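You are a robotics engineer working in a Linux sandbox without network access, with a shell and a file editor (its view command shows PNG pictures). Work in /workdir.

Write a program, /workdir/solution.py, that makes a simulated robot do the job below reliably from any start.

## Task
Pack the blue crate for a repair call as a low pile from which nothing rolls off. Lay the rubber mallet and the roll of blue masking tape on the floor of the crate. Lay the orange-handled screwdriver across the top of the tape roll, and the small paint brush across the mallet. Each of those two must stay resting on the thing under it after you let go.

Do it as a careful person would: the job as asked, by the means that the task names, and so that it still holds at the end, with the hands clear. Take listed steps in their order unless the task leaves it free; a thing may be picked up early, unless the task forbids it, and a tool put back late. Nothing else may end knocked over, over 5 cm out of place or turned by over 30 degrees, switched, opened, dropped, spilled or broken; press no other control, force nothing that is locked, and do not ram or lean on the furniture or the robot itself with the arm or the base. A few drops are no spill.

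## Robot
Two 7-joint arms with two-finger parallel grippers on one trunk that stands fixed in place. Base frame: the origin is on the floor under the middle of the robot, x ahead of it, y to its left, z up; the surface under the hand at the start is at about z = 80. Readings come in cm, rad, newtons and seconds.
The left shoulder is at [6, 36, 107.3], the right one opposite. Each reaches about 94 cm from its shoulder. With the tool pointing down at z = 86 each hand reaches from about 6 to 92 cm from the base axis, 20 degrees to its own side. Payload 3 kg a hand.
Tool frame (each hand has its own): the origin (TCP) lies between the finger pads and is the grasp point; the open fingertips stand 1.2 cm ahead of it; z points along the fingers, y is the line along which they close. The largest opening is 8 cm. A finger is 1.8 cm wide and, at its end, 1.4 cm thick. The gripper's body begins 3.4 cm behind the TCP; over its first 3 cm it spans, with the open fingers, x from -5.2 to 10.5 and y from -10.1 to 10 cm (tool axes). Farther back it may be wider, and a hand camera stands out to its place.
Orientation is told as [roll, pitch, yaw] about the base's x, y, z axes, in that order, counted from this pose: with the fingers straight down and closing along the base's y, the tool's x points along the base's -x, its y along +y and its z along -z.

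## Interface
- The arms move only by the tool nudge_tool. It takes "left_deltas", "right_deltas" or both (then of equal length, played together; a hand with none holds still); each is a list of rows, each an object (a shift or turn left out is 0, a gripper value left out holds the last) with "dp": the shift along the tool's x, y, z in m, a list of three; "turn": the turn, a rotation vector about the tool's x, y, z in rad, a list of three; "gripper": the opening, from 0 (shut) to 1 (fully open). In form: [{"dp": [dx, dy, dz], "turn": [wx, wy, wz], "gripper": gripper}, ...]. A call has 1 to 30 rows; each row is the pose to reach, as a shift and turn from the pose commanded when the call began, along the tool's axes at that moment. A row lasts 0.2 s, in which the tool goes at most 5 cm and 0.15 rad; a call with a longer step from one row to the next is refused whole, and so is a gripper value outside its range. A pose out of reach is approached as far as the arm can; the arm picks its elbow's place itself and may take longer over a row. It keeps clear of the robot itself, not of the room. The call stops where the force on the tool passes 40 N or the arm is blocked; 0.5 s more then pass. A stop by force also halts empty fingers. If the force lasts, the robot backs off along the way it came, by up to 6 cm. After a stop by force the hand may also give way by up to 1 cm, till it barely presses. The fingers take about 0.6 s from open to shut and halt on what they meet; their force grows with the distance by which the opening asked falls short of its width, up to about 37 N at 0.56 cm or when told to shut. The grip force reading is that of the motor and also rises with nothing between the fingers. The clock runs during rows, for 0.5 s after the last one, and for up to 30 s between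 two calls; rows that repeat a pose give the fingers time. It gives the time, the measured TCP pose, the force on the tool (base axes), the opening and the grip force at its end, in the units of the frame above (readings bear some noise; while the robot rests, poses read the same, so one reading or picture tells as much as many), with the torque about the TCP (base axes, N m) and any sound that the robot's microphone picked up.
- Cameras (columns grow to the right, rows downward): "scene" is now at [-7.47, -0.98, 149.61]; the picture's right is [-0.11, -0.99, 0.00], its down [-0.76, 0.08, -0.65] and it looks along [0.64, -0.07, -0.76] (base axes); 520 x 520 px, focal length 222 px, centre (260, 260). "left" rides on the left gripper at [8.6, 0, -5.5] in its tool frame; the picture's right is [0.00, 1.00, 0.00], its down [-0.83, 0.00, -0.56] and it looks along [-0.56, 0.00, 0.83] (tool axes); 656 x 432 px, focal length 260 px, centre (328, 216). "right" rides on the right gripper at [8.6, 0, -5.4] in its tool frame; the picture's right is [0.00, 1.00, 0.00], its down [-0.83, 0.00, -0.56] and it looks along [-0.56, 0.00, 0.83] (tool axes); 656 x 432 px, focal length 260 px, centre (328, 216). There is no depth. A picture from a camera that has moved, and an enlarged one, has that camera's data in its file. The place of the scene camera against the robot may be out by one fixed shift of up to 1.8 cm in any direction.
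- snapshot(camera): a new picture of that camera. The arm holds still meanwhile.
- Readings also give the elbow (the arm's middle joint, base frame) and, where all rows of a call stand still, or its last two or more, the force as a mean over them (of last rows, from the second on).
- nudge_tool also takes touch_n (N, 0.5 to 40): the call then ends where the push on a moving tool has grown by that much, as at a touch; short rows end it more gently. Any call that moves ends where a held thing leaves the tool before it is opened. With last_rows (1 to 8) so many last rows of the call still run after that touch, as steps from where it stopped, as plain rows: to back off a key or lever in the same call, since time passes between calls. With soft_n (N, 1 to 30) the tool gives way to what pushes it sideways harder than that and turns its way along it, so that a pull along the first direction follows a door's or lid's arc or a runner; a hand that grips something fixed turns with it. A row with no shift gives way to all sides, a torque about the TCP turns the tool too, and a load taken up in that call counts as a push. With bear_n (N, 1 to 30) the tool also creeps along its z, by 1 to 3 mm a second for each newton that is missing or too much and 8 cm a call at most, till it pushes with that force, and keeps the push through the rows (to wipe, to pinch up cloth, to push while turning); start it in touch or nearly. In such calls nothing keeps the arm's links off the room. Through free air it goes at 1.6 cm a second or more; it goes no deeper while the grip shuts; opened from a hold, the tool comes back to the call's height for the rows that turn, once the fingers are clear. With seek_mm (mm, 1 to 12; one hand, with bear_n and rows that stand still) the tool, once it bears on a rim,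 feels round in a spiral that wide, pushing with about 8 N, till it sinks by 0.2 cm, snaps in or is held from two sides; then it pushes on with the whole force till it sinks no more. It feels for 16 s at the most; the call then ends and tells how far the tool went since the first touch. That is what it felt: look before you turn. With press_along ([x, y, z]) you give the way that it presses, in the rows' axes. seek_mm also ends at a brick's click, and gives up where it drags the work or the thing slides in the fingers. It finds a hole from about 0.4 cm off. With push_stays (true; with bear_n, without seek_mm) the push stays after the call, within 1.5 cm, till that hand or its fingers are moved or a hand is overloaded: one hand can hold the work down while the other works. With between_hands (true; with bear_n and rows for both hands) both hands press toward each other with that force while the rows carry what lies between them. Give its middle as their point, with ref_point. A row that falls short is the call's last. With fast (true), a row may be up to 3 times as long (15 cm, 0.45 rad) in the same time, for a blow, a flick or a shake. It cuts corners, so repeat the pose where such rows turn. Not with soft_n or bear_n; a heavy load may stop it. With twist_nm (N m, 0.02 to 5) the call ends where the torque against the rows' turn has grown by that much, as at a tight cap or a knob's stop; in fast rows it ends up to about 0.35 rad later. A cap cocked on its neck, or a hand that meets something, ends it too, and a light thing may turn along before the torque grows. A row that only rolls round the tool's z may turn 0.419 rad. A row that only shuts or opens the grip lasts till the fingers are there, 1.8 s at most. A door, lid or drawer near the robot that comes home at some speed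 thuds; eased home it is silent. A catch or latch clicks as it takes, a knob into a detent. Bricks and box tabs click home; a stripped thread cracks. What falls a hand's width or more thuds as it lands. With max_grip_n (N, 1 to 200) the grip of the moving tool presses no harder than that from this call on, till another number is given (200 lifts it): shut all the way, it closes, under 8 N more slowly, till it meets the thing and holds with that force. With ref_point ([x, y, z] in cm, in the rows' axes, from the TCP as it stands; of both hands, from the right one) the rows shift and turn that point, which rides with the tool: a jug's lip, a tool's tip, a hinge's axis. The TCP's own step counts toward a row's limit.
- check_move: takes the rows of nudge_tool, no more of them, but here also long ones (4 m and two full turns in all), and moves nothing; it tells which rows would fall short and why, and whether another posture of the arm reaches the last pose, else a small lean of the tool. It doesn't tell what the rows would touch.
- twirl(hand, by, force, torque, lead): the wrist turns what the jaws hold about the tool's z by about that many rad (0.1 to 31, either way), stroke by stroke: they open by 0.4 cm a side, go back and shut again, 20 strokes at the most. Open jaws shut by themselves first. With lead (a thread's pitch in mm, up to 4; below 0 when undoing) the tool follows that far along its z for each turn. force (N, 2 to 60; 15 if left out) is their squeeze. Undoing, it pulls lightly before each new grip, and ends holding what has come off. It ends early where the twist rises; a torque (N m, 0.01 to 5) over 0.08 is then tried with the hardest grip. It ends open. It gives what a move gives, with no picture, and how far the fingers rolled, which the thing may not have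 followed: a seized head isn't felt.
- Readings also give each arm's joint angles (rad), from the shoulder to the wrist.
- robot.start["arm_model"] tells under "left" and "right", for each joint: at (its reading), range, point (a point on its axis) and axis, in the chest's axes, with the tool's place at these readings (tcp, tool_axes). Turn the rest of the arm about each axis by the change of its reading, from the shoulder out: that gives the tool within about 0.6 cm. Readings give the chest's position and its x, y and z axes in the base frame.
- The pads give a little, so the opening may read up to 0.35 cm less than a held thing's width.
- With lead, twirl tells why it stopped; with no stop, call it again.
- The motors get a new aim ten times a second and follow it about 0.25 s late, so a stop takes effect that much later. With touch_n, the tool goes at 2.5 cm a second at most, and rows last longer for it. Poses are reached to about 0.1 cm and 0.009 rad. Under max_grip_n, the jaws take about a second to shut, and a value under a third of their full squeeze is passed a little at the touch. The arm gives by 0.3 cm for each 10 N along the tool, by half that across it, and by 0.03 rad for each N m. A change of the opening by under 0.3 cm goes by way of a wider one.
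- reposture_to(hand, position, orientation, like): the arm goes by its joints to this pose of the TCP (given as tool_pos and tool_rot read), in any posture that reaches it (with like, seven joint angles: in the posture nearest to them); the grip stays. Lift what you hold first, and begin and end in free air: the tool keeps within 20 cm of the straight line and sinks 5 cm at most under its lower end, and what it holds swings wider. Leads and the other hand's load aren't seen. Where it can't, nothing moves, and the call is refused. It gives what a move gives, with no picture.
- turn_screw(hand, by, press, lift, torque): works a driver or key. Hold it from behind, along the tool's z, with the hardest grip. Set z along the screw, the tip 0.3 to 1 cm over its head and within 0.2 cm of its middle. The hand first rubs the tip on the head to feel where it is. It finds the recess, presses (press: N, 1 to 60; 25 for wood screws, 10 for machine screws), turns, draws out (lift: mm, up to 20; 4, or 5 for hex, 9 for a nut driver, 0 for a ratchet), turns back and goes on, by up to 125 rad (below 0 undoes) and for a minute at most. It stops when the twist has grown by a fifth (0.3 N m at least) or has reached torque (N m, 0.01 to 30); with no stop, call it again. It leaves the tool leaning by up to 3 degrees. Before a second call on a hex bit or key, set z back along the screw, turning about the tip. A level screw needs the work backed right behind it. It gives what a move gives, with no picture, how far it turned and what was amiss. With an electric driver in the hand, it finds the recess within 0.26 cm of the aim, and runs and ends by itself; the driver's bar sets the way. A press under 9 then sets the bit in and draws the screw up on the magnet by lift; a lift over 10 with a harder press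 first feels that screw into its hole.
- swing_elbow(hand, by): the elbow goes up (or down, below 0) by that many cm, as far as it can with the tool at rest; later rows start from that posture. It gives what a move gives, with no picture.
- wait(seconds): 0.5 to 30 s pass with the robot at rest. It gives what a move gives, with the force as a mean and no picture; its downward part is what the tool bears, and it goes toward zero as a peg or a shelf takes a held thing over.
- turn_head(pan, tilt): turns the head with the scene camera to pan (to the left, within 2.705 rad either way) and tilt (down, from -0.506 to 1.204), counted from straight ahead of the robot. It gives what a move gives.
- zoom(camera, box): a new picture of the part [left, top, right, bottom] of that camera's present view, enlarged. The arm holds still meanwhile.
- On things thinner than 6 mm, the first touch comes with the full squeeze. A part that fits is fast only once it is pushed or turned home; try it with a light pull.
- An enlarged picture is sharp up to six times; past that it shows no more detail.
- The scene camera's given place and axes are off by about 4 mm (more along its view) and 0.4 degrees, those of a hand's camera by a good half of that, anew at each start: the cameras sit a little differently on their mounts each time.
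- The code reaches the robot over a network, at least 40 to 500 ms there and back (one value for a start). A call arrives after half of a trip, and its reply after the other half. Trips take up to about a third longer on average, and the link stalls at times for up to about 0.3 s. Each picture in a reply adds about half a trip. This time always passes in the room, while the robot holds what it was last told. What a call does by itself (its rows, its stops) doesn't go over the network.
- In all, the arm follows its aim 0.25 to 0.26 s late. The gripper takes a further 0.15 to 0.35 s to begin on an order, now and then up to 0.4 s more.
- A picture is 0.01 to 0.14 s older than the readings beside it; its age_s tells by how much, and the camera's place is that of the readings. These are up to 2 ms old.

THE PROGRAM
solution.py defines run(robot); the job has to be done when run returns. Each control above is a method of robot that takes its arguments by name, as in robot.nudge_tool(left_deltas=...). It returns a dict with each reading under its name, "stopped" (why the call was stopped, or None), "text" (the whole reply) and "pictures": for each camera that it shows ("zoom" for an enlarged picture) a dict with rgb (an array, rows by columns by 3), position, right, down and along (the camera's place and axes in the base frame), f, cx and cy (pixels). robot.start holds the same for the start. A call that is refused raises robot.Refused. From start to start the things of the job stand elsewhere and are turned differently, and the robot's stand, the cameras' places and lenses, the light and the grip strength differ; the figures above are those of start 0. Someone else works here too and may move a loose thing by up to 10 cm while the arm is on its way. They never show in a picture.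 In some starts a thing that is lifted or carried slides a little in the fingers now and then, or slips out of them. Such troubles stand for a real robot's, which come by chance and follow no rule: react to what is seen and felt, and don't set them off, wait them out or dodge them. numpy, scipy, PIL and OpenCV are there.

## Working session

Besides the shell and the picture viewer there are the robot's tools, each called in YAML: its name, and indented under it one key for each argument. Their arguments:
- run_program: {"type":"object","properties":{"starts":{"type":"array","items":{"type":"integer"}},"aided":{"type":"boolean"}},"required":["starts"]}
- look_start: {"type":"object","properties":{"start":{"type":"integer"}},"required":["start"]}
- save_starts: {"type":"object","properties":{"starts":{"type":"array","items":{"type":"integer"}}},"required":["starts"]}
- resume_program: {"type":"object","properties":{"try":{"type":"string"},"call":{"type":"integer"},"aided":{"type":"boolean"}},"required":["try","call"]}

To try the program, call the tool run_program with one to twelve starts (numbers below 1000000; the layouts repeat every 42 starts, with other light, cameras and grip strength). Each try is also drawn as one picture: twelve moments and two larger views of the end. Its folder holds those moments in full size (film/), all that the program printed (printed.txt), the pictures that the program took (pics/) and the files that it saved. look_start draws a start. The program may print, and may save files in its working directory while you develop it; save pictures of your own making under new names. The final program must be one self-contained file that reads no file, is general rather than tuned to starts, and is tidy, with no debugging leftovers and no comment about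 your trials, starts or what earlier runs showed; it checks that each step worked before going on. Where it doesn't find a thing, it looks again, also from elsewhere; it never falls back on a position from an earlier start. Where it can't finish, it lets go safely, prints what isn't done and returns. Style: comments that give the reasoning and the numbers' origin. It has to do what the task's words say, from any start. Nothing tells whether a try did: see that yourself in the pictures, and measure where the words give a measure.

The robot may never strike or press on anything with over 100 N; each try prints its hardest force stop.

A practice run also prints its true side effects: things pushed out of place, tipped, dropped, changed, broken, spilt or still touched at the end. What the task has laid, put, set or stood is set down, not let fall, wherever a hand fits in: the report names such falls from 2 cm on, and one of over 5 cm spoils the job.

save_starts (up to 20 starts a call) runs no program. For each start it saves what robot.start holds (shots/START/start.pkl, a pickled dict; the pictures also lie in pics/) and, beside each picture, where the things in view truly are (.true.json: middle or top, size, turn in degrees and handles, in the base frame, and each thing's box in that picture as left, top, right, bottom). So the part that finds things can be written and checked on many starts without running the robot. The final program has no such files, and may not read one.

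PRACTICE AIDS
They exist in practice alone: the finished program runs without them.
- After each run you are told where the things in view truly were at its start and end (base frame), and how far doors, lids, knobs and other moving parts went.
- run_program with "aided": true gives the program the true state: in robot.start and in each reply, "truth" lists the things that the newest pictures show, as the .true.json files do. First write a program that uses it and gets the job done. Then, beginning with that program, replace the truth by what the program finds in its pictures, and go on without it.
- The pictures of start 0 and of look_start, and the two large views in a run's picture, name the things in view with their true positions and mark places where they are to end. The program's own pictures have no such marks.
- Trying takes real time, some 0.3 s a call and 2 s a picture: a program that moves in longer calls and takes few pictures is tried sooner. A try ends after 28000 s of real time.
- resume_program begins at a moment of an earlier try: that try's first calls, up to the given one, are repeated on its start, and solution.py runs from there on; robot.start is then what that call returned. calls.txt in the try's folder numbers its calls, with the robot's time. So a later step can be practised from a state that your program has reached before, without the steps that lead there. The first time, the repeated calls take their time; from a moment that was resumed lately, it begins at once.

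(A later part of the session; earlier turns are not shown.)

```bash
cd /workdir/dev; cat p3_plan.py
```

```text
# ------------------------------------------------------------------------------------ planning

HOVER_Z = 99.5      # TCP height at which a held thing is clear of the rim
RELEASE = 1.6       # by so much the fingers open to let go
IMPOSSIBLE = 1000.0  # cost of what cannot be done; an easy move costs about 0 to 3
LONGEST_SPAN = 71.3  # shoulder to wrist; the stretched arm measures 71.9
LEAST_BEND = 0.17    # forearm to tool; with less the wrist nears its singular, straight pose
TWIST_RANGE = (-3.648, 2.077)  # of the last joint

# The hand as balls (x, y, z, radius) in the tool's frame: body, side box, camera, last link, knob.
HAND = np.array([(x, y, z, 0) for x, z in ((-2.1, -3.5), (2.1, -3.5), (-2.6, -9), (2.6, -9)) for y in np.linspace(-9.8, 9.8, 7)]
                + [(x, y, -6, 0) for x in (-2.6, 2.6) for y in (-10.1, 10.1)]
                + [(x, y, z, 0) for x, z in ((-5.2, -4.9), (-5.2, -8.8), (8.7, -5.3), (10.6, -6.4), (9.5, -8.5)) for y in (-1.6, 1.6)]
                + [(6, 0, -8, 1.5), (0, 0, -14, 4.7), (0, 0, -20.7, 5.2), (0, -7.5, -13, 2), (0, 7.5, -13, 2)])


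def finger_points(opening):
    """Corners of the fingers in the tool's frame, for each opening; the first eight are the tips."""
    fixed = np.r_[corners((-0.9, 0.9), (0, 1.4), (1.2,)), corners((-1.0, 1.0), (2.0,), (-1.0,))]
    points = np.r_[fixed[:4], fixed[:4] * [1, -1, 1], fixed[4:], fixed[4:] * [1, -1, 1]]
    sides = np.repeat([1, -1, 1, -1], [4, 4, 2, 2])[:, None] * [0, 0.5, 0]
    return points + np.asarray(opening)[..., None, None] * sides


def posture(side, tools):
    """The arm (side: 1 left, -1 right) at these tool poses, elbow up, from its link lengths.

    Returns shoulder-to-wrist span, the wrist's bend and twist, and balls that cover the forearm.
    """
    shoulder = np.array([6.0, 36.0 * side, 107.3])
    across, along = tools[..., :3, 0], tools[..., :3, 2]
    flange = tools[..., :3, 3] - 20.7 * along
    forearm = unit(flange - shoulder)
    for _ in range(5):  # the wrist sits 8.8 cm beside the tool's axis, toward the forearm
        inward = unit(np.sum(forearm * along, -1, keepdims=True) * along - forearm)
        wrist = flange + 8.8 * inward
        span = np.linalg.norm(wrist - shoulder, axis=-1, keepdims=True)
        line = (wrist - shoulder) / span
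        up = unit([0, 0, 1] - line[..., 2:] * line)
        drop = np.arccos(np.clip((span ** 2 + 39.28 ** 2 - 32.66 ** 2) / (2 * 39.28 * span), -1, 1)) + 0.211
        forearm = np.cos(drop) * line - np.sin(drop) * up
    bend = np.arcsin(np.clip(-np.sum(along * (np.sin(drop) * line + np.cos(drop) * up), -1), -1, 1))
    twist = side * np.arctan2(np.sum(np.cross(across, inward) * along, -1), np.sum(across * inward, -1))
    middle = np.mean(TWIST_RANGE)
    inner = side * np.cross(inward, along)  # the wrist's housing stands out to this side
    balls = np.stack([wrist - back * forearm + out * inner for back, out in ((0, 0), (0, 8), (9, 8), (18, 4), (28, 0))], -2)
    return span[..., 0], bend, middle + wrap(twist - middle), balls, np.array([5.5, 5.3, 4.0, 5.5, 6.5])


def strain(value, least, easy):
    """A cost that is 0 from `easy` on, 1 at `least` and impossible beyond."""
    x = np.maximum(0, (easy - value) / (easy - least))
    return np.where(x > 1, IMPOSSIBLE * x, x * x)


def prism_distance(level, above):
    """Distance to an upright prism from the level distance to its outline and the height over its top."""
    return np.hypot(np.maximum(level, 0), np.maximum(above, 0)) + np.minimum(np.maximum(level, above), 0)


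def bar_distance(points, bar):
    a, b, radius, _ = bar
    dx, dy = points[..., 0] - a[0], points[..., 1] - a[1]
    ux, uy = b[:2] - a[:2]
    t = np.clip((dx * ux + dy * uy) / (ux * ux + uy * uy + 1e-9), 0, 1)
    return np.hypot(dx - t * ux, dy - t * uy) - radius


def bars_at(bars, where):
    """A thing's bars in the base frame."""
    out = []
    for a, b, radius, top in bars:
        a, b = apply(where, [(*a, 0), (*b, 0)])
        out.append((a, b, radius, max(a[2], b[2]) + top))
    return out


def hover_over(tools):
    out = tools.copy()
    out[..., 2, 3] = np.maximum(out[..., 2, 3], HOVER_Z)
    return out


def cheapest(costs, *arrays):
    """Along the second axis: the least cost and what belongs to it in each array."""
    at = np.arange(len(costs)), costs.argmin(1)
    return [a[at] for a in (costs, *arrays)]


class Grasps:
    """The ways to hold a thing: the tool's pose in its frame, the width gripped, and a cost."""

    def __init__(self, thing):
        hold, pitch, roll = combos(np.arange(len(thing.holds)), np.linspace(-0.84, 0.84, 15), thing.rolls)
        x, y, z, yaw, self.width, cost = np.array(thing.holds, float)[hold].T
        # Most things lie a little aslant; taking that out lets a plain grasp be upright.
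        self.tool = pose(x, y, z, pitch=-thing.pitch) @ pose(yaw=yaw, pitch=pitch, roll=roll) @ DOWN
        self.firm = ~np.isnan(cost)
        self.cost = np.where(self.firm, cost, 2.0) + 3 * pitch ** 2 + 12 * roll ** 2


class Room:
    """What is known of table, pile, crate and things, and what it costs to work among them."""

    def __init__(self):
        self.things = self.mallet, self.tape, self.screwdriver, self.brush = Mallet(), Tape(), Screwdriver(), Brush()
        self.screwdriver.support, self.brush.support = self.tape, self.mallet
        self.grasps = {thing: Grasps(thing) for thing in self.things}
        self.crate = None
        self.near = self.right = self.left = self.pile_end = None
        self.pile_front = np.inf

    def in_crate(self, points):
        return (np.abs(apply(inverse(self.crate), points)[..., :2]) < RIM_INNER).all(-1)

    def holds(self, thing):
        return thing.pose is not None and self.in_crate(thing.pose[None, :3, 3])[0]

    def surface(self, where):
        return np.where(self.in_crate(where[..., None, :3, 3])[..., 0], FLOOR_Z, TABLE_Z)

    def wall_distance(self, points, inside):
        """Distance to the crate for points (N, M, 3) that belong inside or outside it (N)."""
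        uv = np.abs(apply(inverse(self.crate), points)[..., :2])
        outer = prism_distance(uv[..., 0] - 20.0, uv[..., 1] - 15.0)
        level = np.where(inside[..., None], (RIM_INNER - uv).min(-1), outer)
        return prism_distance(level, points[..., 2] - RIM_Z)

    def pile_distance(self, points):
        return prism_distance(self.pile_front - points[..., 0], self.pile_end - points[..., 1])

    def others(self, thing):
        """Bars of all that is in the way of work on this thing: its support is not, but for its bulk."""
        return [bar for other in self.things if other is not thing and other.pose is not None
                for bar in bars_at(other.bars[:other.bulky] if other is thing.support and self.holds(other) else other.bars, other.pose)]

    def hand_cost(self, side, tools, opening, bars, slack=0.0):
        """Cost of coming straight down to these tool poses: reach, wrist limits and clearance.

        With a slack of 1 the limits keep almost no margin for error.
        """
        span, bend, twist, balls, radii = posture(side, tools)
        high_span, high_bend, high_twist = posture(side, hover_over(tools))[:3]
        twist_left = np.minimum(np.minimum(twist, high_twist) - TWIST_RANGE[0], TWIST_RANGE[1] - np.maximum(twist, high_twist))
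        cost = (strain(-np.maximum(span, high_span), -LONGEST_SPAN - 0.45 * slack, -69.0)
                + strain(np.minimum(bend, high_bend), LEAST_BEND - 0.05 * slack, 0.45)
                + strain(twist_left, 0.2 - 0.1 * slack, 0.6))
        some = cost < IMPOSSIBLE  # clearance is dear to compute
        tools, opening = tools[some], np.broadcast_to(opening, some.shape)[some]
        points = np.concatenate([balls[some], apply(tools, HAND[:, :3]), apply(tools, finger_points(opening))], -2)
        radii = np.r_[radii, HAND[:, 3], np.zeros(12)]
        free = np.minimum(self.wall_distance(points, self.in_crate(tools[:, :3, 3])), self.pile_distance(points))
        free[:, :-12] = np.minimum(free[:, :-12], points[:, :-12, 2] - self.surface(tools)[:, None])
        for bar in bars:  # loose things are seen from close by and give way, so they may come nearer
            free = np.minimum(free, prism_distance(bar_distance(points, bar), points[..., 2] - bar[3]) + 0.4)
        cost[some] += 3 * strain((free - radii).min(-1), 0.8 - 0.6 * slack, 2.5)
        return cost

    def free_space(self, thing, poses, bars):
        """Level clearance of the thing at these poses from crate, pile, the bars and the table's edge."""
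        points = apply(poses, thing.balls)
        inside = self.in_crate(poses[..., None, :3, 3])[..., 0]
        free = np.minimum(self.wall_distance(points, inside), self.pile_distance(points))
        for bar in bars:
            free = np.minimum(free, bar_distance(points, bar))
        x, y = points[..., 0], points[..., 1]
        edge = np.minimum(x - self.near, np.minimum(y - self.right, self.left - y))
        return (np.where(inside[..., None], free, np.minimum(free, edge + 1.0)) - thing.radii).min(-1)

    def picks(self, side, thing, where, which):
        """The best pick for each chosen grasp (and pose of the thing, if there are several).

        Returns cost, tool pose, opening, and the thing's pose once the fingers have shut.
        """
        grasps = self.grasps[thing]
        width = grasps.width[which, None, None]
        frames = (where[..., None, :, :] @ thing.same)[..., None, :, :]
        tools = frames @ grasps.tool[which, None, None]
        # Beside a wall the open hand may come down off centre; shutting then draws the thing over.
        aside = np.array([0.0, -1.0, 1.0])
        draw = (aside * (3.3 - width / 2))[..., None] * tools[..., :3, 1]
        tools, frames = (shifted(np.broadcast_to(f, draw.shape[:3] + (4, 4)), draw) for f in (tools, frames))
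        opening = np.broadcast_to(np.where(aside == 0, np.minimum(width + 2.6, 8.0), 8.0), draw.shape[:3])
        # A leaning hand is drawn back until its lowest fingertip clears the surface.
        lowest = apply(tools, finger_points(opening)[..., :8, :])[..., 2].min(-1)
        back = np.maximum(0, self.surface(tools) + 0.25 - lowest) / -tools[..., 2, 2]
        tools = shifted(tools, -back[..., None] * tools[..., :3, 2])
        bars = self.others(thing) + (bars_at(thing.bars[:thing.bulky], where) if where.ndim == 2 else [])
        cost = np.empty(draw.shape[:3])
        for firm in (True, False):  # a hold for dragging may be on the bulk itself
            rows = grasps.firm[which] == firm
            cost[rows] = self.hand_cost(side, tools[rows], opening[rows], bars if firm else self.others(thing))
        cost += 3 * strain(-back, -0.7, 0.0) + 3 * np.abs(aside) + 2 * tilt_of(tools) ** 2
        return cheapest(*(a.reshape(len(a), -1, *a.shape[3:]) for a in (cost, tools, opening, frames)))

    def places(self, side, thing, goals, goal_costs, held, width, slack=0.0, now=None):
        """The best set-down for each hold (the tool in the thing's frame): cost, tool pose, thing's pose.

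        `now` is a tool pose to stay near.
        """
        frames = goals[:, None] @ thing.same
        tools = frames @ held[:, None, None]
        cost = self.hand_cost(side, tools, np.reshape(width + RELEASE, (-1, 1, 1)), self.others(thing), slack)
        cost += goal_costs[:, None] + 2 * tilt_of(tools) ** 2
        if now is not None:
            cost += 3 * angle_between(tools, now) + 0.3 * gap(tools, now)
        return cheapest(*(a.reshape(len(a), -1, *a.shape[3:]) for a in (cost, tools, np.broadcast_to(frames, tools.shape))))

    def spots(self, spacing, margin):
        """Points on the table and the crate's floor, up to `margin` from the table's edge, short of the pile."""
        x, y = combos(np.arange(self.near + margin, self.pile_front + 8, spacing),
                      np.arange(self.right + margin, self.left - margin, spacing))
        points = np.c_[x, y, 0 * x]
        points[:, 2] = np.where(self.in_crate(points), FLOOR_Z, TABLE_Z)
        return points[self.pile_distance(points) > 0]

    def stops(self, thing):
        """Free poses in which the thing could be put down for a while."""
        spots = self.spots(4.0, 3.0)
        index, turn = combos(np.arange(len(spots)), np.arange(1 if thing is self.tape else 12) * np.pi / 6)
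        x, y, z = spots[index].T
        stops = thing.lying(x, y, yaw_of(thing.pose) + turn, z)
        bars = [bar for other in self.things if other is not thing and other.pose is not None for bar in bars_at(other.bars, other.pose)]
        return stops[self.free_space(thing, stops, bars) > 2.5]

    def free_path(self, side, start, end, load):
        """Tool poses from start to end, above the rim and off the pile, for the hand and its load (balls)."""
        turns = Rotation.from_matrix((np.array([start, end]) @ DOWN)[:, :3, :3])
        headings = 2 * np.arctan2(*turns.as_quat()[:, 2:].T)
        leans = (Rotation.from_rotvec(np.outer(-headings, (0, 0, 1))) * turns).as_rotvec()
        # Turn the way round that keeps the last joint within its range.
        shoulder = np.array([6.0, 36.0 * side])
        bearings = [np.arctan2(*(tool[:2, 3] - shoulder)[::-1]) for tool in (start, end)]
        turn = side * np.diff(posture(side, np.array([start, end]))[2])[0] + bearings[1] - bearings[0]
        turn += wrap(headings[1] - headings[0] - turn)
        share = np.linspace(0, 1, int(max(gap(start, end) / 3, abs(turn) / 0.1)) + 2)
        position = start[:3, 3] + np.outer(share, end[:3, 3] - start[:3, 3])
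        lean = leans[0] + np.outer(share, leans[1] - leans[0])
        balls = np.r_[HAND, np.c_[finger_points(8.0), np.zeros(12)], load]
        for _ in range(40):
            tools = pose(*position.T, headings[0] + share * turn)
            tools[:, :3, :3] = tools[:, :3, :3] @ Rotation.from_rotvec(lean).as_matrix()
            tools = tools @ DOWN
            span, bend = posture(side, tools)[:2]
            points = apply(tools, balls[:, :3])
            position[:, 2] += np.maximum(0, RIM_Z + 3.0 - (points[..., 2] - balls[:, 3]).min(1))
            position[:, 0] -= np.maximum(0, (points[..., 0] + balls[:, 3]).max(1) + 3.0 - self.pile_front)
            position[:, :2] -= unit(position[:, :2] - shoulder) * np.maximum(0, span - LONGEST_SPAN)[:, None]
            lean *= 1 - 0.5 * np.clip(LEAST_BEND + 0.03 - bend, 0, 0.2)[:, None]
        return tools


def floor_plan(room, mirror):
    """Where mallet and tape go. The mallet lies 21 degrees off the long walls, head near one end, and
    the tape in the corner left free: that keeps about 2 cm round all four things and the hand."""
    u, v = mirror
    yaw = np.arctan2(v * np.sin(0.37), -u * np.cos(0.37))
    return (room.crate @ room.mallet.lying(-0.4 * u, -4.0 * v, yaw, 0.0),
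            room.crate @ room.tape.lying(8.0 * u, 2.5 * v, 0.0, 0.0))


BRUSH_BALANCE = 0.48  # x of the brush's centre of mass; it stays level within about 0.3 cm of this
BRUSH_RISE = 1.38     # from the shaft's axis to that of the brush on it


def brush_goals(mallet):
    """The brush square across the shaft, either way round, and a cost that favours the mallet's middle."""
    x, yaw = combos(np.arange(-1.0, 5.1, 1.0), (-np.pi / 2, np.pi / 2))
    return mallet @ pose(x, 0, BRUSH_RISE, yaw) @ pose(-BRUSH_BALANCE), 0.08 * x ** 2


def screwdriver_goals(tape):
    """The screwdriver over the tape's middle in any direction. With that middle under x = -3 its handle
    beds in the near side of the ring and its shaft on the far side, tip 4 degrees down."""
    yaw = np.arange(48) * np.pi / 24
    return pose(*tape[:2, 3], FLOOR_Z + 2.5 + 1.15, yaw, 0.07) @ pose(3.0), np.zeros(len(yaw))


def goals_for(room, thing, mallet, tape):
    """Poses in which the thing may end, and their costs, with mallet and tape at these poses."""
    if thing.support is None:
        return (mallet if thing is room.mallet else tape)[None], np.zeros(1)
    mallet_bars, tape_bars = bars_at(room.mallet.bars, mallet), bars_at(room.tape.bars, tape)
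    goals, costs = brush_goals(mallet)
    bars = tape_bars + mallet_bars[:room.mallet.bulky]
    if thing is room.brush and room.holds(room.screwdriver):
        bars += bars_at(room.screwdriver.bars, room.screwdriver.pose)
    costs = costs + 4 * strain(room.free_space(room.brush, goals, bars), 0.3, 2.0)
    if thing is room.screwdriver:  # it must leave room for the brush
        brushes = np.argsort(costs)[:4]
        bars = mallet_bars + [bar for k in brushes for bar in bars_at(room.brush.bars, goals[k])]
        goals, costs = screwdriver_goals(tape)
        costs = costs + 4 * strain(room.free_space(thing, goals, bars), 0.3, 2.0)
    keep = costs <= max(costs.min(), IMPOSSIBLE - 1)
    return goals[keep], costs[keep]


# A carry ends in the crate or, with a stop, somewhere from where that can be done. A stroke has no grasp.
Carry = namedtuple('Carry', 'cost side tool opening gripped width firm stop')
Stroke = namedtuple('Stroke', 'cost side start end')
SIDES = (1, -1)


def plan_carry(room, thing, goals, goal_costs):
    """The cheapest way to take the thing straight to one of the goals, and the cost of placing alone."""
    grasps = room.grasps[thing]
    firm = np.flatnonzero(grasps.firm)
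    plans, placing = [], np.inf
    for side in SIDES:
        pick, tools, openings, frames = room.picks(side, thing, thing.pose, firm)
        place = room.places(side, thing, goals, goal_costs, grasps.tool[firm], grasps.width[firm])[0] + grasps.cost[firm]
        k = np.argmin(pick + place)
        plans.append(Carry(pick[k] + place[k], side, tools[k], openings[k], frames[k], grasps.width[firm[k]], True, None))
        placing = min(placing, place.min())
    return min(plans, key=lambda plan: plan.cost), placing


def plan_stopover(room, thing, goals, goal_costs):
    """The cheapest way to lift or drag the thing to where either arm can take it on, or None."""
    grasps = room.grasps[thing]
    firm = np.flatnonzero(grasps.firm)
    stops = room.stops(thing)
    onward = np.full(len(stops), np.inf)
    for side in SIDES:
        place = room.places(side, thing, goals, goal_costs, grasps.tool[firm], grasps.width[firm])[0] + grasps.cost[firm]
        for k in np.argsort(place)[:3]:
            if place[k] < IMPOSSIBLE and len(stops):
                onward = np.minimum(onward, place[k] + room.picks(side, thing, stops, np.full(len(stops), firm[k]))[0])
    turns = np.abs(wrap(yaw_of(stops) - yaw_of(thing.pose)))
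    onward = 2 * onward + 0.04 * gap(stops, thing.pose) + 0.4 * turns  # doubled, as a stop is for making it easy
    stops, turns, onward = (a[onward < IMPOSSIBLE] for a in (stops, turns, onward))
    plans, others = [], room.others(thing)
    for side in SIDES if len(stops) else ():
        pick, tools, openings, frames = room.picks(side, thing, thing.pose, np.arange(len(grasps.cost)))
        pick += grasps.cost
        for k in np.argsort(pick)[:12]:
            if pick[k] >= IMPOSSIBLE:
                break
            held = inverse(frames[k]) @ tools[k]
            carry = Carry(pick[k], side, tools[k], openings[k], frames[k], grasps.width[k], grasps.firm[k], None)
            if grasps.firm[k]:
                cost, _, stop = room.places(side, thing, stops, onward, held[None], grasps.width[k])
                plans.append(carry._replace(cost=pick[k] + cost[0], stop=stop[0]))
                continue
            # A drag needs a free straight way, for the thing and for the hand.
            ends = stops @ inverse(thing.lying(*thing.pose[:2, 3], yaw_of(thing.pose), room.surface(thing.pose))) @ frames[k]
            cost = onward + room.hand_cost(side, ends @ held, openings[k], others) + strain(-turns, -0.6, 0.0)
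            for j in np.argsort(cost)[:8]:
                way = blend(frames[k], ends[j], np.linspace(0, 1, 12))
                if cost[j] < IMPOSSIBLE and is_free(room, thing, way) and room.hand_cost(side, way @ held, grasps.width[k], others).max() < IMPOSSIBLE:
                    plans.append(carry._replace(cost=pick[k] + cost[j], stop=ends[j]))
                    break
    return min(plans, key=lambda plan: plan.cost, default=None)


def is_free(room, thing, way):
    """Whether the thing can slide through these poses: never tighter than 1 cm, or than at first."""
    free = room.free_space(thing, way, room.others(thing))
    return free.min() > min(1.0, free[0] - 0.2)


def plan_stroke(room, thing):
    """A stroke of the shut fingertips that brings the thing nearer or off a wall, or None."""
    def awkwardness(poses):  # an upright hand reaches 80 cm and is 10 cm wide to each side
        points = apply(poses, [(thing.holds[0][0], 0, 0)])
        reach = np.hypot(points[..., 0, 0] - 6.0, np.abs(points[..., 0, 1]) - 36.0)
        wall = room.wall_distance(points, room.in_crate(points)[..., 0])[..., 0]
        return np.maximum(0, reach - 76.0) + np.maximum(0, 13.0 - wall)

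    bearing, length = combos(np.arange(16) * np.pi / 8, (3.0, 6.0))
    shifts = np.c_[np.cos(bearing), np.sin(bearing), 0 * bearing] * length[:, None]
    gains = awkwardness(thing.pose) - awkwardness(shifted(np.tile(thing.pose, (len(shifts), 1, 1)), shifts))
    # The hand may lean any way, and straighten up as it goes.
    yaw, toward, lean, ease = combos(np.arange(8) * np.pi / 4, np.arange(16) * np.pi / 8, np.linspace(0, 0.84, 8), (1.0, 0.7))
    hands = [pose(yaw=toward, pitch=-angle) @ pose(yaw=yaw - toward) @ DOWN for angle in (lean, lean * ease)]
    for hand in hands:  # put the fingertips' lowest point at the origin
        tip = np.c_[np.clip(-hand[:, 2, :2] / 0.2, -1, 1) * [0.9, 1.4], np.full(len(hand), 1.2)]
        hand[:, :3, 3] = -np.einsum('nij,nj->ni', hand[:, :3, :3], tip)
    side = 1 if thing.pose[1, 3] > 0 else -1
    plans, others, surface = [], room.others(thing), room.surface(thing.pose)
    useful = [k for k in np.argsort(-gains) if gains[k] > 0.7
              and is_free(room, thing, blend(thing.pose, shifted(thing.pose, shifts[k]), np.linspace(0, 1, 5)))]
    for k in useful[:8]:
        way = unit(shifts[k])
        for spot in apply(thing.pose, thing.spots):
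            # Fingertips behind the thing rake it along surely; on top of it they need friction and may roll it.
            across = np.cross(thing.pose[:3, 0], way)[2] ** 2 > 0.45 or thing is room.tape
            if thing is room.tape and (spot - thing.pose[:3, 3]) @ way < 4.4:
                continue
            for behind, low, extra in ((3.4, True, 0.0), (0.9, False, 2.0), (0.2, False, 3.0))[0 if across else 2:]:
                start = np.r_[(spot - behind * way)[:2], surface + 0.4 if low else spot[2] - 0.3]
                tools = shifted(hands[0], start), shifted(hands[1], start + shifts[k] + behind * way / 2)
                cost = sum(room.hand_cost(side, tool, 0.0, others, slack=0.8) for tool in tools) + 2 * lean ** 2 + (1 - ease)
                j = np.argmin(cost)
                plans.append(Stroke(cost[j] + extra + 0.7 * (gains.max() - gains[k]), side, tools[0][j], tools[1][j]))
    return min(plans, key=lambda plan: plan.cost, default=None)


def plan_move(room, thing, goals, goal_costs):
    """What to do next for this thing: the plain carry if it is easy, else the cheapest of all ways."""
    direct = plan_carry(room, thing, goals, goal_costs)[0]
    if direct.cost < 9.0:
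        return direct
    options = [(direct.cost, direct)]
    for planner, surcharge in ((lambda: plan_stopover(room, thing, goals, goal_costs), 3.0), (lambda: plan_stroke(room, thing), 12.0)):
        if min(cost for cost, _ in options) > surcharge + 3.0:
            plan = planner()
            options += [(plan.cost + surcharge, plan)] if plan else []
    cost, plan = min(options, key=lambda option: option[0])
    return plan if cost < IMPOSSIBLE else None


def best_mirror(room):
    """Of the floor plan's four mirror images, the one that is easiest to fill."""
    found = [thing.pose for thing in room.things]
    totals = {}
    for mirror in itertools.product((-1, 1), repeat=2):
        floor = floor_plan(room, mirror)
        totals[mirror] = 0.0
        for thing in room.things:
            goals, costs = goals_for(room, thing, *floor)
            direct, placing = plan_carry(room, thing, goals, costs)
            totals[mirror] += min(direct.cost, 8.0 + placing) + placing
            thing.pose = goals[np.argmin(costs)]
        for thing, where in zip(room.things, found):
            thing.pose = where
    return min(totals, key=totals.get)
```

```bash
cd /workdir/dev; sed -n 1,330p p4_job.py
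```

```text
# -------------------------------------------------------------------------------------- moving

class Arm:
    """One arm with its hand and camera."""

    def __init__(self, robot, side):
        self.robot, self.side = robot, side
        self.name = 'left' if side == 1 else 'right'
        self.thing = None  # what it holds,
        self.held = None   # the tool's pose in that thing's frame,
        self.width = 0.0   # and how wide the thing is there
        self.read(robot.start)

    def read(self, reply):
        self.tool = pose(*reply[f'{self.name}_tool_pos'], *reply[f'{self.name}_tool_rot'][::-1]) @ DOWN
        self.opening = reply[f'{self.name}_opening']

    def play(self, rows, **options):
        reply = self.robot.nudge_tool(**{f'{self.name}_deltas': rows}, **options)
        self.read(reply)
        return reply['stopped']

    def follow(self, path, step=3.0, **options):
        """Go through the poses in rows of at most `step` cm; returns why the arm stopped early, or None."""
        poses, last = [], self.tool
        for goal in path:
            count = max(np.linalg.norm(goal[:3, 3] - last[:3, 3]) / step, angle_between(goal, last) / min(0.12, 0.04 * step + 0.02))
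            if count > 0.5 or goal is path[-1] or len(path) == 1:
                poses += list(blend(last, goal, np.linspace(0, 1, int(count) + 2)[1:]))
                last = goal
        for first in range(0, len(poses), 30):
            if np.linalg.norm(poses[first][:3, 3] - self.tool[:3, 3]) > 4.9 or angle_between(poses[first], self.tool) > 0.148:
                return 'fell short'
            rows = [{'dp': (move[:3, 3] / 100).tolist(), 'turn': Rotation.from_matrix(move[:3, :3]).as_rotvec().tolist()}
                    for move in inverse(self.tool) @ np.array(poses[first:first + 30])]
            stopped = self.play(rows, **options)
            if stopped:
                return stopped
        return None

    def feel(self, goal, touch_n=4.0, step=0.5):
        """Go straight to the goal, slowly, unless something is touched; returns whether it was."""
        return bool(self.follow([goal], step, touch_n=touch_n))

    def grip(self, opening):
        self.play([{'gripper': float(np.clip(opening / 8.0, 0, 1))}])

    def holding(self):
        return abs(self.opening - self.width) < 0.5 + 0.1 * self.width

    def let_go(self):
        self.grip(self.opening + RELEASE)
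        self.thing = None

    def look(self):
        return View(self.robot.snapshot(camera=self.name)['pictures'][self.name], self.tool, self.opening)


# ----------------------------------------------------------------------------------------- job

# How far a fit may stray from its first guess: along, then about, the thing's x, y and z.
LYING = (3.0, 3.0, 0.12, 0.02, 0.04, 0.4)
LOOSE = (3.0, 3.0, 0.8, 0.15, 0.3, 0.4)
RESTING = (3.0, 3.0, 0.2, 0.08, 0.3, 0.4)
HELD = (1.5, 0.3, 0.15, 0.04, 0.2, 0.04)
TRIES = 14  # moves for one thing before it is given up


class Setback(Exception):
    """A step did not work; the job looks again and plans anew."""


class Unfinished(Exception):
    """The job cannot be done."""


class Job:
    def __init__(self, robot):
        self.robot = robot
        self.arms = {side: Arm(robot, side) for side in SIDES}
        self.room = Room()
        self.mirror = None
        self.balance_point = BRUSH_BALANCE
        self.tries = dict.fromkeys(self.room.things, 0)
        self.layings = dict.fromkeys(self.room.things, 0)

    # ---- getting about

    def travel(self, arm, goal, exactly=True):
        """Go through free air to the goal, or else to the nearest pose to it that is safe."""
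        if arm.tool[2, 3] < HOVER_Z - 1.0:
            self.rise(arm)
        load = np.zeros((0, 4)) if arm.thing is None else np.c_[apply(inverse(arm.held), arm.thing.balls), arm.thing.radii]
        path = list(self.room.free_path(arm.side, arm.tool, goal, load)) + ([goal] if exactly else [])
        stopped = arm.follow(path, 4.0 if arm.thing is None else 3.0)
        self.check_hold(arm)
        if stopped:
            raise Setback(f'the {arm.name} arm was stopped on its way')

    def rise(self, arm):
        """Straight up: gently while among the things, and no further if the hand catches on something."""
        clear = raised(arm.tool, 3.0)
        caught = arm.feel(clear, 12.0) or arm.follow([hover_over(clear)], 1.5)
        self.check_hold(arm)
        if caught:
            raise Setback(f'the {arm.name} hand caught on something as it rose')

    def park(self, arm):
        """Beside the table, clear of the other arm's work."""
        spot = pose(36.0, 58.0 * arm.side, 114.0) @ DOWN
        if gap(arm.tool, spot) > 2.0:
            self.travel(arm, spot)

    def take_arm(self, side):
        self.park(self.arms[-side])
        return self.arms[side]

    def check_hold(self, arm):
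        if arm.thing is not None and not arm.holding():
            thing, arm.thing = arm.thing, None
            thing.pose = None
            raise Setback(f'the {thing.name} slipped out of the fingers')

    # ---- seeing

    def survey(self):
        """Look at the table from high over its left, right and middle; find its edges, crate and things."""
        views = []
        for side, y in ((1, 30.0), (-1, -46.0)):
            arm = self.arms[side]
            arm.grip(8.0)
            self.travel(arm, pose(54.0, y, 118.0) @ DOWN)
            views.append(arm.look())
        room = self.room
        room.near, room.right, room.left, room.pile_front, room.pile_end = measure_table(*views)
        arm = self.take_arm(-1)
        middle = (room.near + room.pile_front) / 2 - 2.0, (room.right + room.left) / 2
        self.travel(arm, pose(middle[0] - 15.0, middle[1], 126.0) @ DOWN, exactly=False)
        views.append(arm.look())
        room.crate = fit_crate(views, pose(*middle, FLOOR_Z), np.radians(np.arange(0, 180, 1.5)), 26.0, 0.4)[0]
        self.see_crate(views)
        for thing in room.things:
            fits = [fit for view in views for fit in self.search(self.unexplained(view, thing), thing)]
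            self.accept(thing, fits)

    def see_crate(self, views):
        room = self.room
        room.crate = fit_crate(views, room.crate, np.radians(np.arange(-2.0, 2.1, 0.5)), 1.6, 0.1, loyalty=0.015)[0]

    def recheck_crate(self, view):
        """From high over it: follow the crate if it has been moved, and what it holds with it."""
        room, before = self.room, self.room.crate
        still = fit_crate([view], before, np.radians([-1.5, 0, 1.5]), 1.2, 0.4)[1]
        moved, score = fit_crate([view], before, np.radians(np.arange(-36, 37, 1.5)), 12.0, 0.4)
        if score > max(1.5 * still, 0.25):
            inside = [thing for thing in room.things if room.holds(thing)]
            room.crate = moved
            for thing in inside:
                thing.pose = moved @ inverse(before) @ thing.pose
        self.see_crate([view])

    def unexplained(self, view, thing):
        """The view without the other things, parts of which could pass for this one. The tape's thin ring cannot."""
        room = self.room
        return without(view, [other for other in room.things if other not in (thing, room.tape) and other.pose is not None])

    def search(self, view, thing, near=None):
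        """Fits for the thing lying flat anywhere in view, or within 18 cm of the pose `near`."""
        spots = self.room.spots(0.5, -3.0)
        if near is not None:
            spots = spots[np.linalg.norm(spots[:, :2] - apply(near, [(thing.key, 0, 0)])[:, :2], axis=1) < 18.0]
        poses = lying_at(view, thing, spots)
        fits = [refine([view], thing, p, p, LYING) for p in likeliest([view], thing, poses, 3)] if len(poses) else []
        return [fit for fit in fits if fit.share > 0.5]

    def accept(self, thing, fits):
        """Take the best fit as the thing's pose if it is good; true things score 0.5 and more."""
        best = max(fits, key=merit, default=None)
        good = best is not None and merit(best) > 0.42 and best.quality > 0.45
        if good:
            thing.pose = best.pose
        return good

    def track(self, views, thing):
        """Find the thing near where it is thought to be; returns whether it was seen."""
        last, room = thing.pose, self.room
        views = [self.unexplained(view, thing) for view in views]
        flat = thing.lying(*last[:2, 3], yaw_of(last), room.surface(last))
        if last[2, 3] > flat[2, 3] + 1.5 or tilt_of(last) > 0.15:  # it rests on something, and may have tipped
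            x, y, yaw, pitch = combos(np.arange(-1.5, 1.6, 0.5), np.arange(-1.0, 1.1, 0.5), (-0.12, 0, 0.12),
                                      np.arange(-0.45, 0.46, 0.15))
            guesses = likeliest(views, thing, last @ pose(x, y, 0, yaw, pitch), 2, last)
            fits = [refine(views, thing, guess, last, RESTING) for guess in guesses]
        else:
            fits = [refine(views, thing, flat, flat, LYING)]
        best = max(fits, key=merit)
        if best.quality < 0.62 or best.share < 0.35:
            # It may have been moved, or lie aslant on or against something; either must fit clearly better.
            best = max([best] + [fit for fit in self.search(views[-1], thing, last) if merit(fit) > merit(best) + 0.05], key=merit)
            aslant = refine(views, thing, best.pose, best.pose, LOOSE)
            best = aslant if aslant.quality > best.quality + 0.12 else best
        return self.accept(thing, [best])

    def look_down(self, arm, where, height, turn=0.0):
        """A picture from over this place, with the camera toward the shoulder unless turned."""
        bearing = np.arctan2(where[1, 3] - 36.0 * arm.side, where[0, 3] - 6.0)
        self.travel(arm, pose(*where[:2, 3], height, bearing + turn) @ DOWN, exactly=False)
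        return arm.look()

    def find(self, thing):
        """Look for a lost thing: first over the crate, then from all over the table."""
        room = self.room
        xs, ys = combos((room.near + 8.0, room.near + 30.0), np.linspace(room.right + 10.0, room.left - 10.0, 4))
        places = [room.crate] + sorted(pose(xs, ys), key=lambda p: min(gap(p, arm.tool) for arm in self.arms.values()))
        fits = []
        for turn in (0.0, -1.5):
            for place in places:
                arm = self.take_arm(1 if place[1, 3] > 5.0 else -1)
                arm.grip(8.0)
                view = self.unexplained(self.look_down(arm, place, 113.0, turn * arm.side), thing)
                found = self.search(view, thing)
                fits += found + [refine([view], thing, fit.pose, fit.pose, LOOSE) for fit in found if fit.quality < 0.6]
                if max(map(merit, fits), default=0) > 0.6:
                    break
            if self.accept(thing, fits):
                return
        raise Unfinished(f'the {thing.name} is nowhere to be seen')

    def see_held(self, arm, view):
        """Measure how the thing sits in the fingers, where it may have slid or swung."""
        thing, last = arm.thing, arm.tool @ inverse(arm.held)
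        x, pitch = combos(np.arange(-3.0, 3.1, 0.5), np.arange(-0.6, 0.61, 0.1))
        swings = last @ pose(*arm.held[:3, 3]) @ pose(x, pitch=pitch) @ pose(*-arm.held[:3, 3])
        guess = likeliest([view], thing, swings, 1, last)[0]
        stayed, slid = (refine([view], thing, p, p, HELD, apply(inverse(p), [arm.tool[:3, 3]])[0]) for p in (last, guess))
        fit = slid if slid.quality > stayed.quality + 0.15 else stayed
        thing.pose = fit.pose if fit.quality > 0.4 else last
        arm.held = inverse(thing.pose) @ arm.tool

    # ---- handling

    def come_down(self, arm, thing, tool, opening):
        """Bring the hand to 5 cm over a tool pose planned for the thing, looking on the way.

        Returns the small level move that the looks call for.
        """
        planned = thing.pose
        self.travel(arm, hover_over(tool))
        arm.grip(opening)
        for close in (False, True):
            view = arm.look()
            if not self.track([view], thing):
                thing.pose = None
                raise Setback(f'the {thing.name} is not where it was')
            change = thing.moved_from(planned)
            if gap(thing.pose, planned) > 2.0 or abs(yaw_of(change)) > 0.15 or abs(thing.pose[2, 3] - planned[2, 3]) > 0.8:
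                raise Setback(f'the {thing.name} lies elsewhere now')
            if not close:
                self.see_crate([view])
            if self.room.hand_cost(arm.side, (change @ tool)[None], opening, self.room.others(thing), slack=1.0)[0] >= IMPOSSIBLE:
                raise Setback(f'there is less room for the hand at the {thing.name} than it seemed')
            if not close and (arm.follow([change @ hover_over(tool)]) or arm.feel(raised(change @ tool, 5.0))):
                raise Setback(f'the hand touched something over the {thing.name}')
        return change

    def pick(self, arm, thing, plan):
        change = self.come_down(arm, thing, plan.tool, plan.opening)
        tool = change @ plan.tool
        if arm.feel(raised(tool, 3.5)) or arm.feel(tool, 3.0, 0.35):
            if arm.tool[2, 3] > tool[2, 3] + 0.4:
                raise Setback(f'the hand touched something on its way down to the {thing.name}')
            arm.follow([raised(arm.tool, 0.2)])  # the fingertips met the surface
        arm.grip(0.0)
        arm.width = plan.width
        if not arm.holding():
            arm.grip(plan.opening)
            raise Setback(f'the fingers missed the {thing.name}')
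        arm.thing, arm.width, arm.held = thing, arm.opening, inverse(change @ plan.gripped) @ arm.tool

    def aim(self, arm, goals, costs, now=None):
        """The tool's and the held thing's pose at the best of the goals."""
        cost, tool, goal = self.room.places(arm.side, arm.thing, goals, costs, arm.held[None], arm.width, 0.7, now)
        if cost[0] >= IMPOSSIBLE:
            raise Setback(f'the {arm.thing.name} cannot be put there as it is held')
        return tool[0], goal[0]

    def put(self, arm, goals_now, final):
        """Carry the held thing to the best of the goals, lower it until it bears, and let go."""
        thing, room = arm.thing, self.room
        support = thing.support if final else None
        self.rise(arm)
        tool, goal = self.aim(arm, *goals_now())
        if final:  # from here most of the rim is in view
            self.travel(arm, raised(hover_over(tool), 11.0), exactly=False)
            view = arm.look()
            self.recheck_crate(view)
            self.see_held(arm, view)
            tool, goal = self.aim(arm, *goals_now(), tool)
        for _ in range(3):
            self.travel(arm, hover_over(tool))
            view = arm.look()
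            self.see_held(arm, view)
            self.see_below(view, support)
            tool, goal = self.aim(arm, *goals_now(), arm.tool)
            if gap(tool, arm.tool) < 2.0 and angle_between(tool, arm.tool) < 0.12:
                break
        else:
            raise Setback(f'the {thing.name} does not stay still in the fingers')
        if arm.follow([hover_over(tool)]) or arm.feel(raised(tool, 2.5)):
            self.check_hold(arm)
            raise Setback(f'the {thing.name} or the hand touched something on the way down')
        view = arm.look()
        self.see_held(arm, view)
        goal = self.see_below(view, support) @ goal
        self.touch_down(arm, goal)
        thing.pose = arm.tool @ inverse(arm.held)
        if support is room.mallet:
            self.balance(arm)
        arm.let_go()

    def see_below(self, view, support):
        """Look at the support past the held thing; returns the small move by which it was off."""
        if support is None:
            return np.eye(4)
        before = support.pose
        fit = refine([self.unexplained(view, support)], support, before, before, (0.5, 0.5, 0.05, 0.01, 0.01, 0.03))
        if fit.quality < 0.25 and fit.share > 0.4:
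            support.pose = None
            raise Setback(f'the {support.name} is not where it was laid')
        support.pose = fit.pose
```

```bash
cd /workdir/dev; sed -n 331,700p p4_job.py; cat hook.py; cat build.sh
```

```text
        return support.moved_from(before)

    def touch_down(self, arm, goal):
        """Lower the held thing onto its goal, in rows so short that it meets it with a few newtons."""
        thing, tool = arm.thing, goal @ arm.held
        early = arm.feel(raised(tool, 1.2)) and arm.tool[2, 3] > tool[2, 3] + 1.5
        touched = not early and arm.feel(raised(tool, -1.5), thing.touch_n, 0.06 * thing.touch_n)
        self.check_hold(arm)
        if not touched:
            raise Setback(f'the {thing.name} did not come down where it should')

    def balance(self, arm):
        """With the brush touching the shaft both are at one depth, so the camera's own error cancels:
        measure where the shaft crosses under it, and slide it until that is its centre of mass."""
        brush, mallet = arm.thing, self.room.mallet
        for _ in range(4):
            view = arm.look()
            self.see_below(view, mallet)
            height = apply(mallet.pose, [(crossing(brush.pose, mallet.pose)[1], 0, BRUSH_RISE)])[0, 2]
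            guess = raised(brush.pose, height - brush.pose[2, 3])
            brush.pose = refine([view], brush, guess, guess, (0.5, 0.3, 0.03, 0.03, 0.1, 0.04)).pose
            error = self.balance_point - crossing(brush.pose, mallet.pose)[0]
            if abs(error) < 0.08:
                return
            shift = -np.clip(error, -1.0, 1.0) * brush.pose[:3, 0] * [1, 1, 0]
            arm.follow([shifted(arm.tool, shift)])
            brush.pose = shifted(brush.pose, shift)

    def stroke(self, arm, thing, plan):
        change = self.come_down(arm, thing, plan.start, 0.0)
        start, end = change @ plan.start, change @ plan.end
        if arm.feel(raised(start, 3.0)):
            raise Setback(f'the hand touched something over the {thing.name}')
        pressing = arm.feel(raised(start, -0.2), 2.0, 0.2)
        end[2, 3] += arm.tool[2, 3] - start[2, 3]
        if pressing:
            arm.follow([end], 0.35, bear_n=thing.stroke_n, press_along=(-arm.tool[2, :3]).tolist())
        else:
            arm.feel(end, 15.0, 0.4)
        thing.pose = shifted(thing.pose, 0.6 * (end - start)[:3, 3] * [1, 1, 0])

    def look_back(self, arm, thing):
        """Rise from the thing just left, and see how it lies."""
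        self.rise(arm)
        arm.grip(8.0)
        views = [arm.look()]
        if self.room.holds(thing):  # a second view, from the side, shows heights and slopes
            views.append(self.look_down(arm, self.room.crate, 110.0))
            self.recheck_crate(views[-1])
        if not self.track(views, thing):
            thing.pose = None

    # ---- the whole

    def goals(self, thing):
        room = self.room
        floor = floor_plan(room, self.mirror)
        return goals_for(room, thing, *(floor if thing.support is None else (room.mallet.pose, room.tape.pose)))

    def in_place(self, thing):
        room = self.room
        if not room.holds(thing) or thing.support is not None and not room.holds(thing.support):
            return False
        where = thing.pose
        height = where[2, 3] - FLOOR_Z
        if thing is room.screwdriver:  # it stays with the tape's middle under x = -5.2 to -1.5
            x, y, _ = apply(inverse(where), [room.tape.pose[:3, 3]])[0]
            return -5.0 < x < -1.6 and abs(y) < 1.5 and height > 2.4 and abs(where[2, 0]) < 0.25
        if thing is room.brush:  # from 0.4 rad on an end rests on the floor
            on_brush, on_mallet = crossing(where, room.mallet.pose)
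            level = abs(where[2, 0]) < 0.3 or self.layings[thing] >= 4
            return abs(on_brush - BRUSH_BALANCE) < 2.0 and -6.0 < on_mallet < 8.0 and height > 2.6 and level
        if tilt_of(where) > 0.15 or abs(height - thing.height) > 0.8:
            return False
        # Off its plan it would leave too little room for the rest, unless its load is on it already.
        loaded = any(other.support is thing and room.holds(other) and other.pose[2, 3] > FLOOR_Z + 2.4 for other in room.things)
        astray = np.linalg.norm(apply(thing.moved_from(self.goals(thing)[0][0]), apply(where, thing.balls)) - apply(where, thing.balls), axis=1).max()
        return astray < 2.0 or loaded or self.layings[thing] >= 3

    def advance(self, thing):
        """One move toward this thing's place."""
        for lost in (thing, *self.room.things):
            if lost.pose is None:
                self.find(lost)
        if self.mirror is None or thing is self.room.mallet and not self.layings[thing]:
            self.mirror = best_mirror(self.room)
        if self.in_place(thing) or thing.support is not None and not self.in_place(thing.support):
            return
        plan = plan_move(self.room, thing, *self.goals(thing))
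        if plan is None:
            name, thing.pose = thing.name, None
            raise Setback(f'the {name} lies where neither hand can get at it')
        arm = self.take_arm(plan.side)
        if isinstance(plan, Stroke):
            self.stroke(arm, thing, plan)
        else:
            self.pick(arm, thing, plan)
            if plan.stop is None:
                self.put(arm, lambda: self.goals(thing), final=True)
                self.layings[thing] += 1
            else:
                self.put(arm, lambda: (plan.stop[None], np.zeros(1)), final=False)
        self.look_back(arm, thing)
        if thing is self.room.brush and self.room.holds(thing) and tilt_of(thing.pose) > 0.3:
            self.balance_point -= 0.2 * np.sign(thing.pose[2, 0])  # next time, the shaft goes toward the end that sank

    def free_hands(self):
        """After a setback: put what is held down on a free spot, and rise."""
        for arm in self.arms.values():
            if arm.thing is not None:
                thing = arm.thing
                thing.pose = arm.tool @ inverse(arm.held)
                stops = self.room.stops(thing)
                costs = 0.05 * gap(stops, arm.tool) + 3.0 * (self.room.surface(stops) > TABLE_Z)
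                self.put(arm, lambda: (stops, costs), final=False)
                self.look_back(arm, thing)
            elif arm.tool[2, 3] < HOVER_Z - 1.0:
                self.rise(arm)

    def inspect(self):
        """A last look at the whole pile, from two sides."""
        arm = self.take_arm(-1)
        views = [self.look_down(arm, self.room.crate, 110.0, turn) for turn in (1.2, 0.0)]
        self.recheck_crate(views[-1])
        for thing in self.room.things:
            if not self.track(views, thing):
                thing.pose = None

    def undone(self):
        return [thing for thing in self.room.things if not self.in_place(thing)]

    def pack(self):
        self.survey()
        while True:
            thing = self.room.mallet if self.mirror is None else (self.undone() or [self.room.brush])[0]
            self.tries[thing] += 1
            if self.tries[thing] > TRIES:
                raise Unfinished(f'too many setbacks with the {thing.name}')
            try:
                self.free_hands()
                self.advance(thing)
                if not self.undone():
                    self.inspect()
                    if not self.undone():
                        return
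            except Setback as setback:
                print(f'Trying again: {setback}.')

    def leave(self):
        """Set down whatever is still held, and take both hands clear."""
        for arm in self.arms.values():
            try:
                if arm.thing is not None:
                    arm.feel(raised(arm.tool, TABLE_Z - arm.tool[2, 3]))
                    arm.let_go()
                self.park(arm)
            except (Setback, self.robot.Refused) as reason:
                print(f'The {arm.name} arm stays where it is: {reason}.')


def crossing(brush, mallet):
    """Where the two long axes cross, seen from above: as x of the brush and as x of the mallet."""
    return np.linalg.lstsq(np.c_[brush[:2, 0], -mallet[:2, 0]], mallet[:2, 3] - brush[:2, 3], rcond=None)[0]


def run(robot):
    job = Job(robot)
    try:
        job.pack()
        print('Packed: mallet and tape on the floor of the crate, screwdriver on the tape, brush on the mallet.')
    except (Unfinished, Setback, robot.Refused) as reason:
        left = job.room.things if job.mirror is None else job.undone()
        print(f"Not finished: {reason}. Not in place: {', '.join(thing.name for thing in left)}.")
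    job.leave()


# ===== DEV HOOK (not part of the final program) =====
import time as _time, pickle as _pickle, traceback as _tb
_NAMES={'rubber mallet':'mallet','masking tape':'tape','cross screwdriver':'screwdriver','paint brush':'brush','blue crate':'crate'}
_S=dict(truth={},n=0,t=0,job=None,pics=[])
_log=open('log.txt','w')
def L(*a): print(f"[{_S['n']} {_S['t']:.0f}s]",*a,file=_log,flush=True)
def _p(P): return 'None' if P is None else f"({P[0,3]:.2f},{P[1,3]:.2f},{P[2,3]:.2f} y{np.degrees(yaw_of(P)):.1f} p{np.degrees(np.arcsin(-P[2,0])):.1f} r{np.degrees(np.arcsin(P[2,1])):.1f})"
def _err(name,P):
    t=_S['truth'].get(name)
    if t is None or P is None: return ''
    a=np.radians(t['yaw']); d=P[:2,3]-t['centre'][:2]; per=180 if name=='crate' else 360
    return f"ERR s{d[0]*np.cos(a)+d[1]*np.sin(a):.2f} l{-d[0]*np.sin(a)+d[1]*np.cos(a):.2f} y{0 if name=='tape' else (np.degrees(yaw_of(P))-t['yaw']+per/2)%per-per/2:.1f} tz{t['centre'][2]} tilt{t.get('tilt')}"
class _Robot:
    def __init__(s,r): s._r=r; s.start=r.start; s.Refused=r.Refused
    def __getattr__(s,n):
        f=getattr(s._r,n)
        def g(**k):
            if _S['t']>800: raise KeyError('dev time cap')
            r=f(**k); _S['n']+=1; _S['t']=r.get('time_s',_S['t']); _S['last']=r
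            if r.get('pictures'):
                _S['truth']={_NAMES[t['name']]:t for t in r.get('truth',[]) if t['name'] in _NAMES and 'centre' in t}
                j=_S['job']; a=j.arms[1 if k['camera']=='left' else -1]
                _S['pics'].append(dict(n=_S['n'],cam=k['camera'],tool=a.tool,opening=a.opening,truth=_S['truth'],thing=a.thing and a.thing.name,held=a.held,est={t.name:t.pose for t in j.room.things},crate=j.room.crate))
            if r.get('stopped'):
                h='left' if 'left_deltas' in k else 'right'
                L('   stop',r['stopped'][:(150 if 'as much as' not in r['stopped'] else 0)],r.get(h+'_tool_pos'),r.get(h+'_wrist_force'))
            return r
        return g
def _wrap(cls,name,before=None,after=None):
    f=getattr(cls,name)
    def g(*a,**k):
        if before: before(*a,**k)
        try: r=f(*a,**k)
        except Setback as e:
            if not getattr(e,'seen',0): L('SETBACK',e); e.seen=1
            raise
        if after: after(r,*a,**k)
        return r
    setattr(cls,name,g)
def _acc(r,j,t,fits):
    b=max(fits,key=merit,default=None); L(' see',t.name,r,b and f'q{b.quality:.2f}/{b.share:.2f} n{len(fits)} '+_p(b.pose)+' '+_err(t.name,b.pose))
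_wrap(Job,'accept',after=_acc)
_wrap(Job,'see_crate',after=lambda r,j,v:L(' crate',_p(j.room.crate),_err('crate',j.room.crate)))
_wrap(Job,'see_held',after=lambda r,j,a,v:L(' held',a.thing.name,_p(inverse(a.held@DOWN)),f'open{a.opening}',_err(a.thing.name,a.tool@inverse(a.held))))
_wrap(Job,'see_below',after=lambda r,j,v,s:s and L(' below',s.name,_p(s.pose),_err(s.name,s.pose)))
_wrap(Job,'pick',before=lambda j,a,t,p:L('PICK',t.name,a.name,f'c{p.cost:.1f} o{p.opening:.1f} tilt{np.degrees(tilt_of(p.tool)):.0f}',_p(p.tool@DOWN),'at',apply(inverse(p.gripped),[p.tool[:3,3]])[0].round(1),'stop',_p(p.stop)),after=lambda r,j,a,t,p:L(' gripped',a.opening,_p(inverse(a.held@DOWN))))
_wrap(Job,'stroke',before=lambda j,a,t,p:L('STROKE',t.name,a.name,f'c{p.cost:.1f}',_p(p.start@DOWN),_p(p.end@DOWN)),after=lambda r,j,a,t,p:L(' ended',_p(a.tool@DOWN)))
_wrap(Job,'touch_down',after=lambda r,j,a,g,*x:L(' down',_p(g),f'dz{a.tool[2,3]-(g@a.held)[2,3]:.2f}'))
_wrap(Job,'find',before=lambda j,t:L('FIND',t.name))
_wrap(Job,'inspect',before=lambda j:L('INSPECT'))
_wrap(Job,'advance',before=lambda j,t:L('ADVANCE',t.name))
_wrap(Job,'put'); _wrap(Job,'travel')
_cross=crossing
def crossing(b,m):
    r=_cross(b,m)
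    import sys
    _S['c']=_S.get('c',0)+(sys._getframe(1).f_code.co_name=='balance')
    if sys._getframe(1).f_code.co_name=='balance' and _S['c']%2==0:
        T=_S['truth']; tr=''
        if 'brush' in T and 'mallet' in T: tr=_cross(*(pose(*T[n]['centre'],np.radians(T[n]['yaw'])) for n in('brush','mallet'))).round(2)
        L(' crossing',r.round(2),'true',tr,_p(b))
    return r
_init=Job.__init__
def _i(s,r): _init(s,r); _S['job']=s
Job.__init__=_i
_run=run
def run(robot):
    t0=_time.time()
    try: (globals().get('experiment') or _run)(_Robot(robot))
    except Exception: L(_tb.format_exc()); print(_tb.format_exc()[-600:])
    L('END real',round(_time.time()-t0),'tries',{t.name:(n,_S['job'].layings[t]) for t,n in _S['job'].tries.items()})
    _pickle.dump(_S['pics'],open('pics.pkl','wb'))
cd /workdir; cat dev/p[1-9]_*.py > dev/sol.py; cat dev/sol.py $1 > solution.py
```

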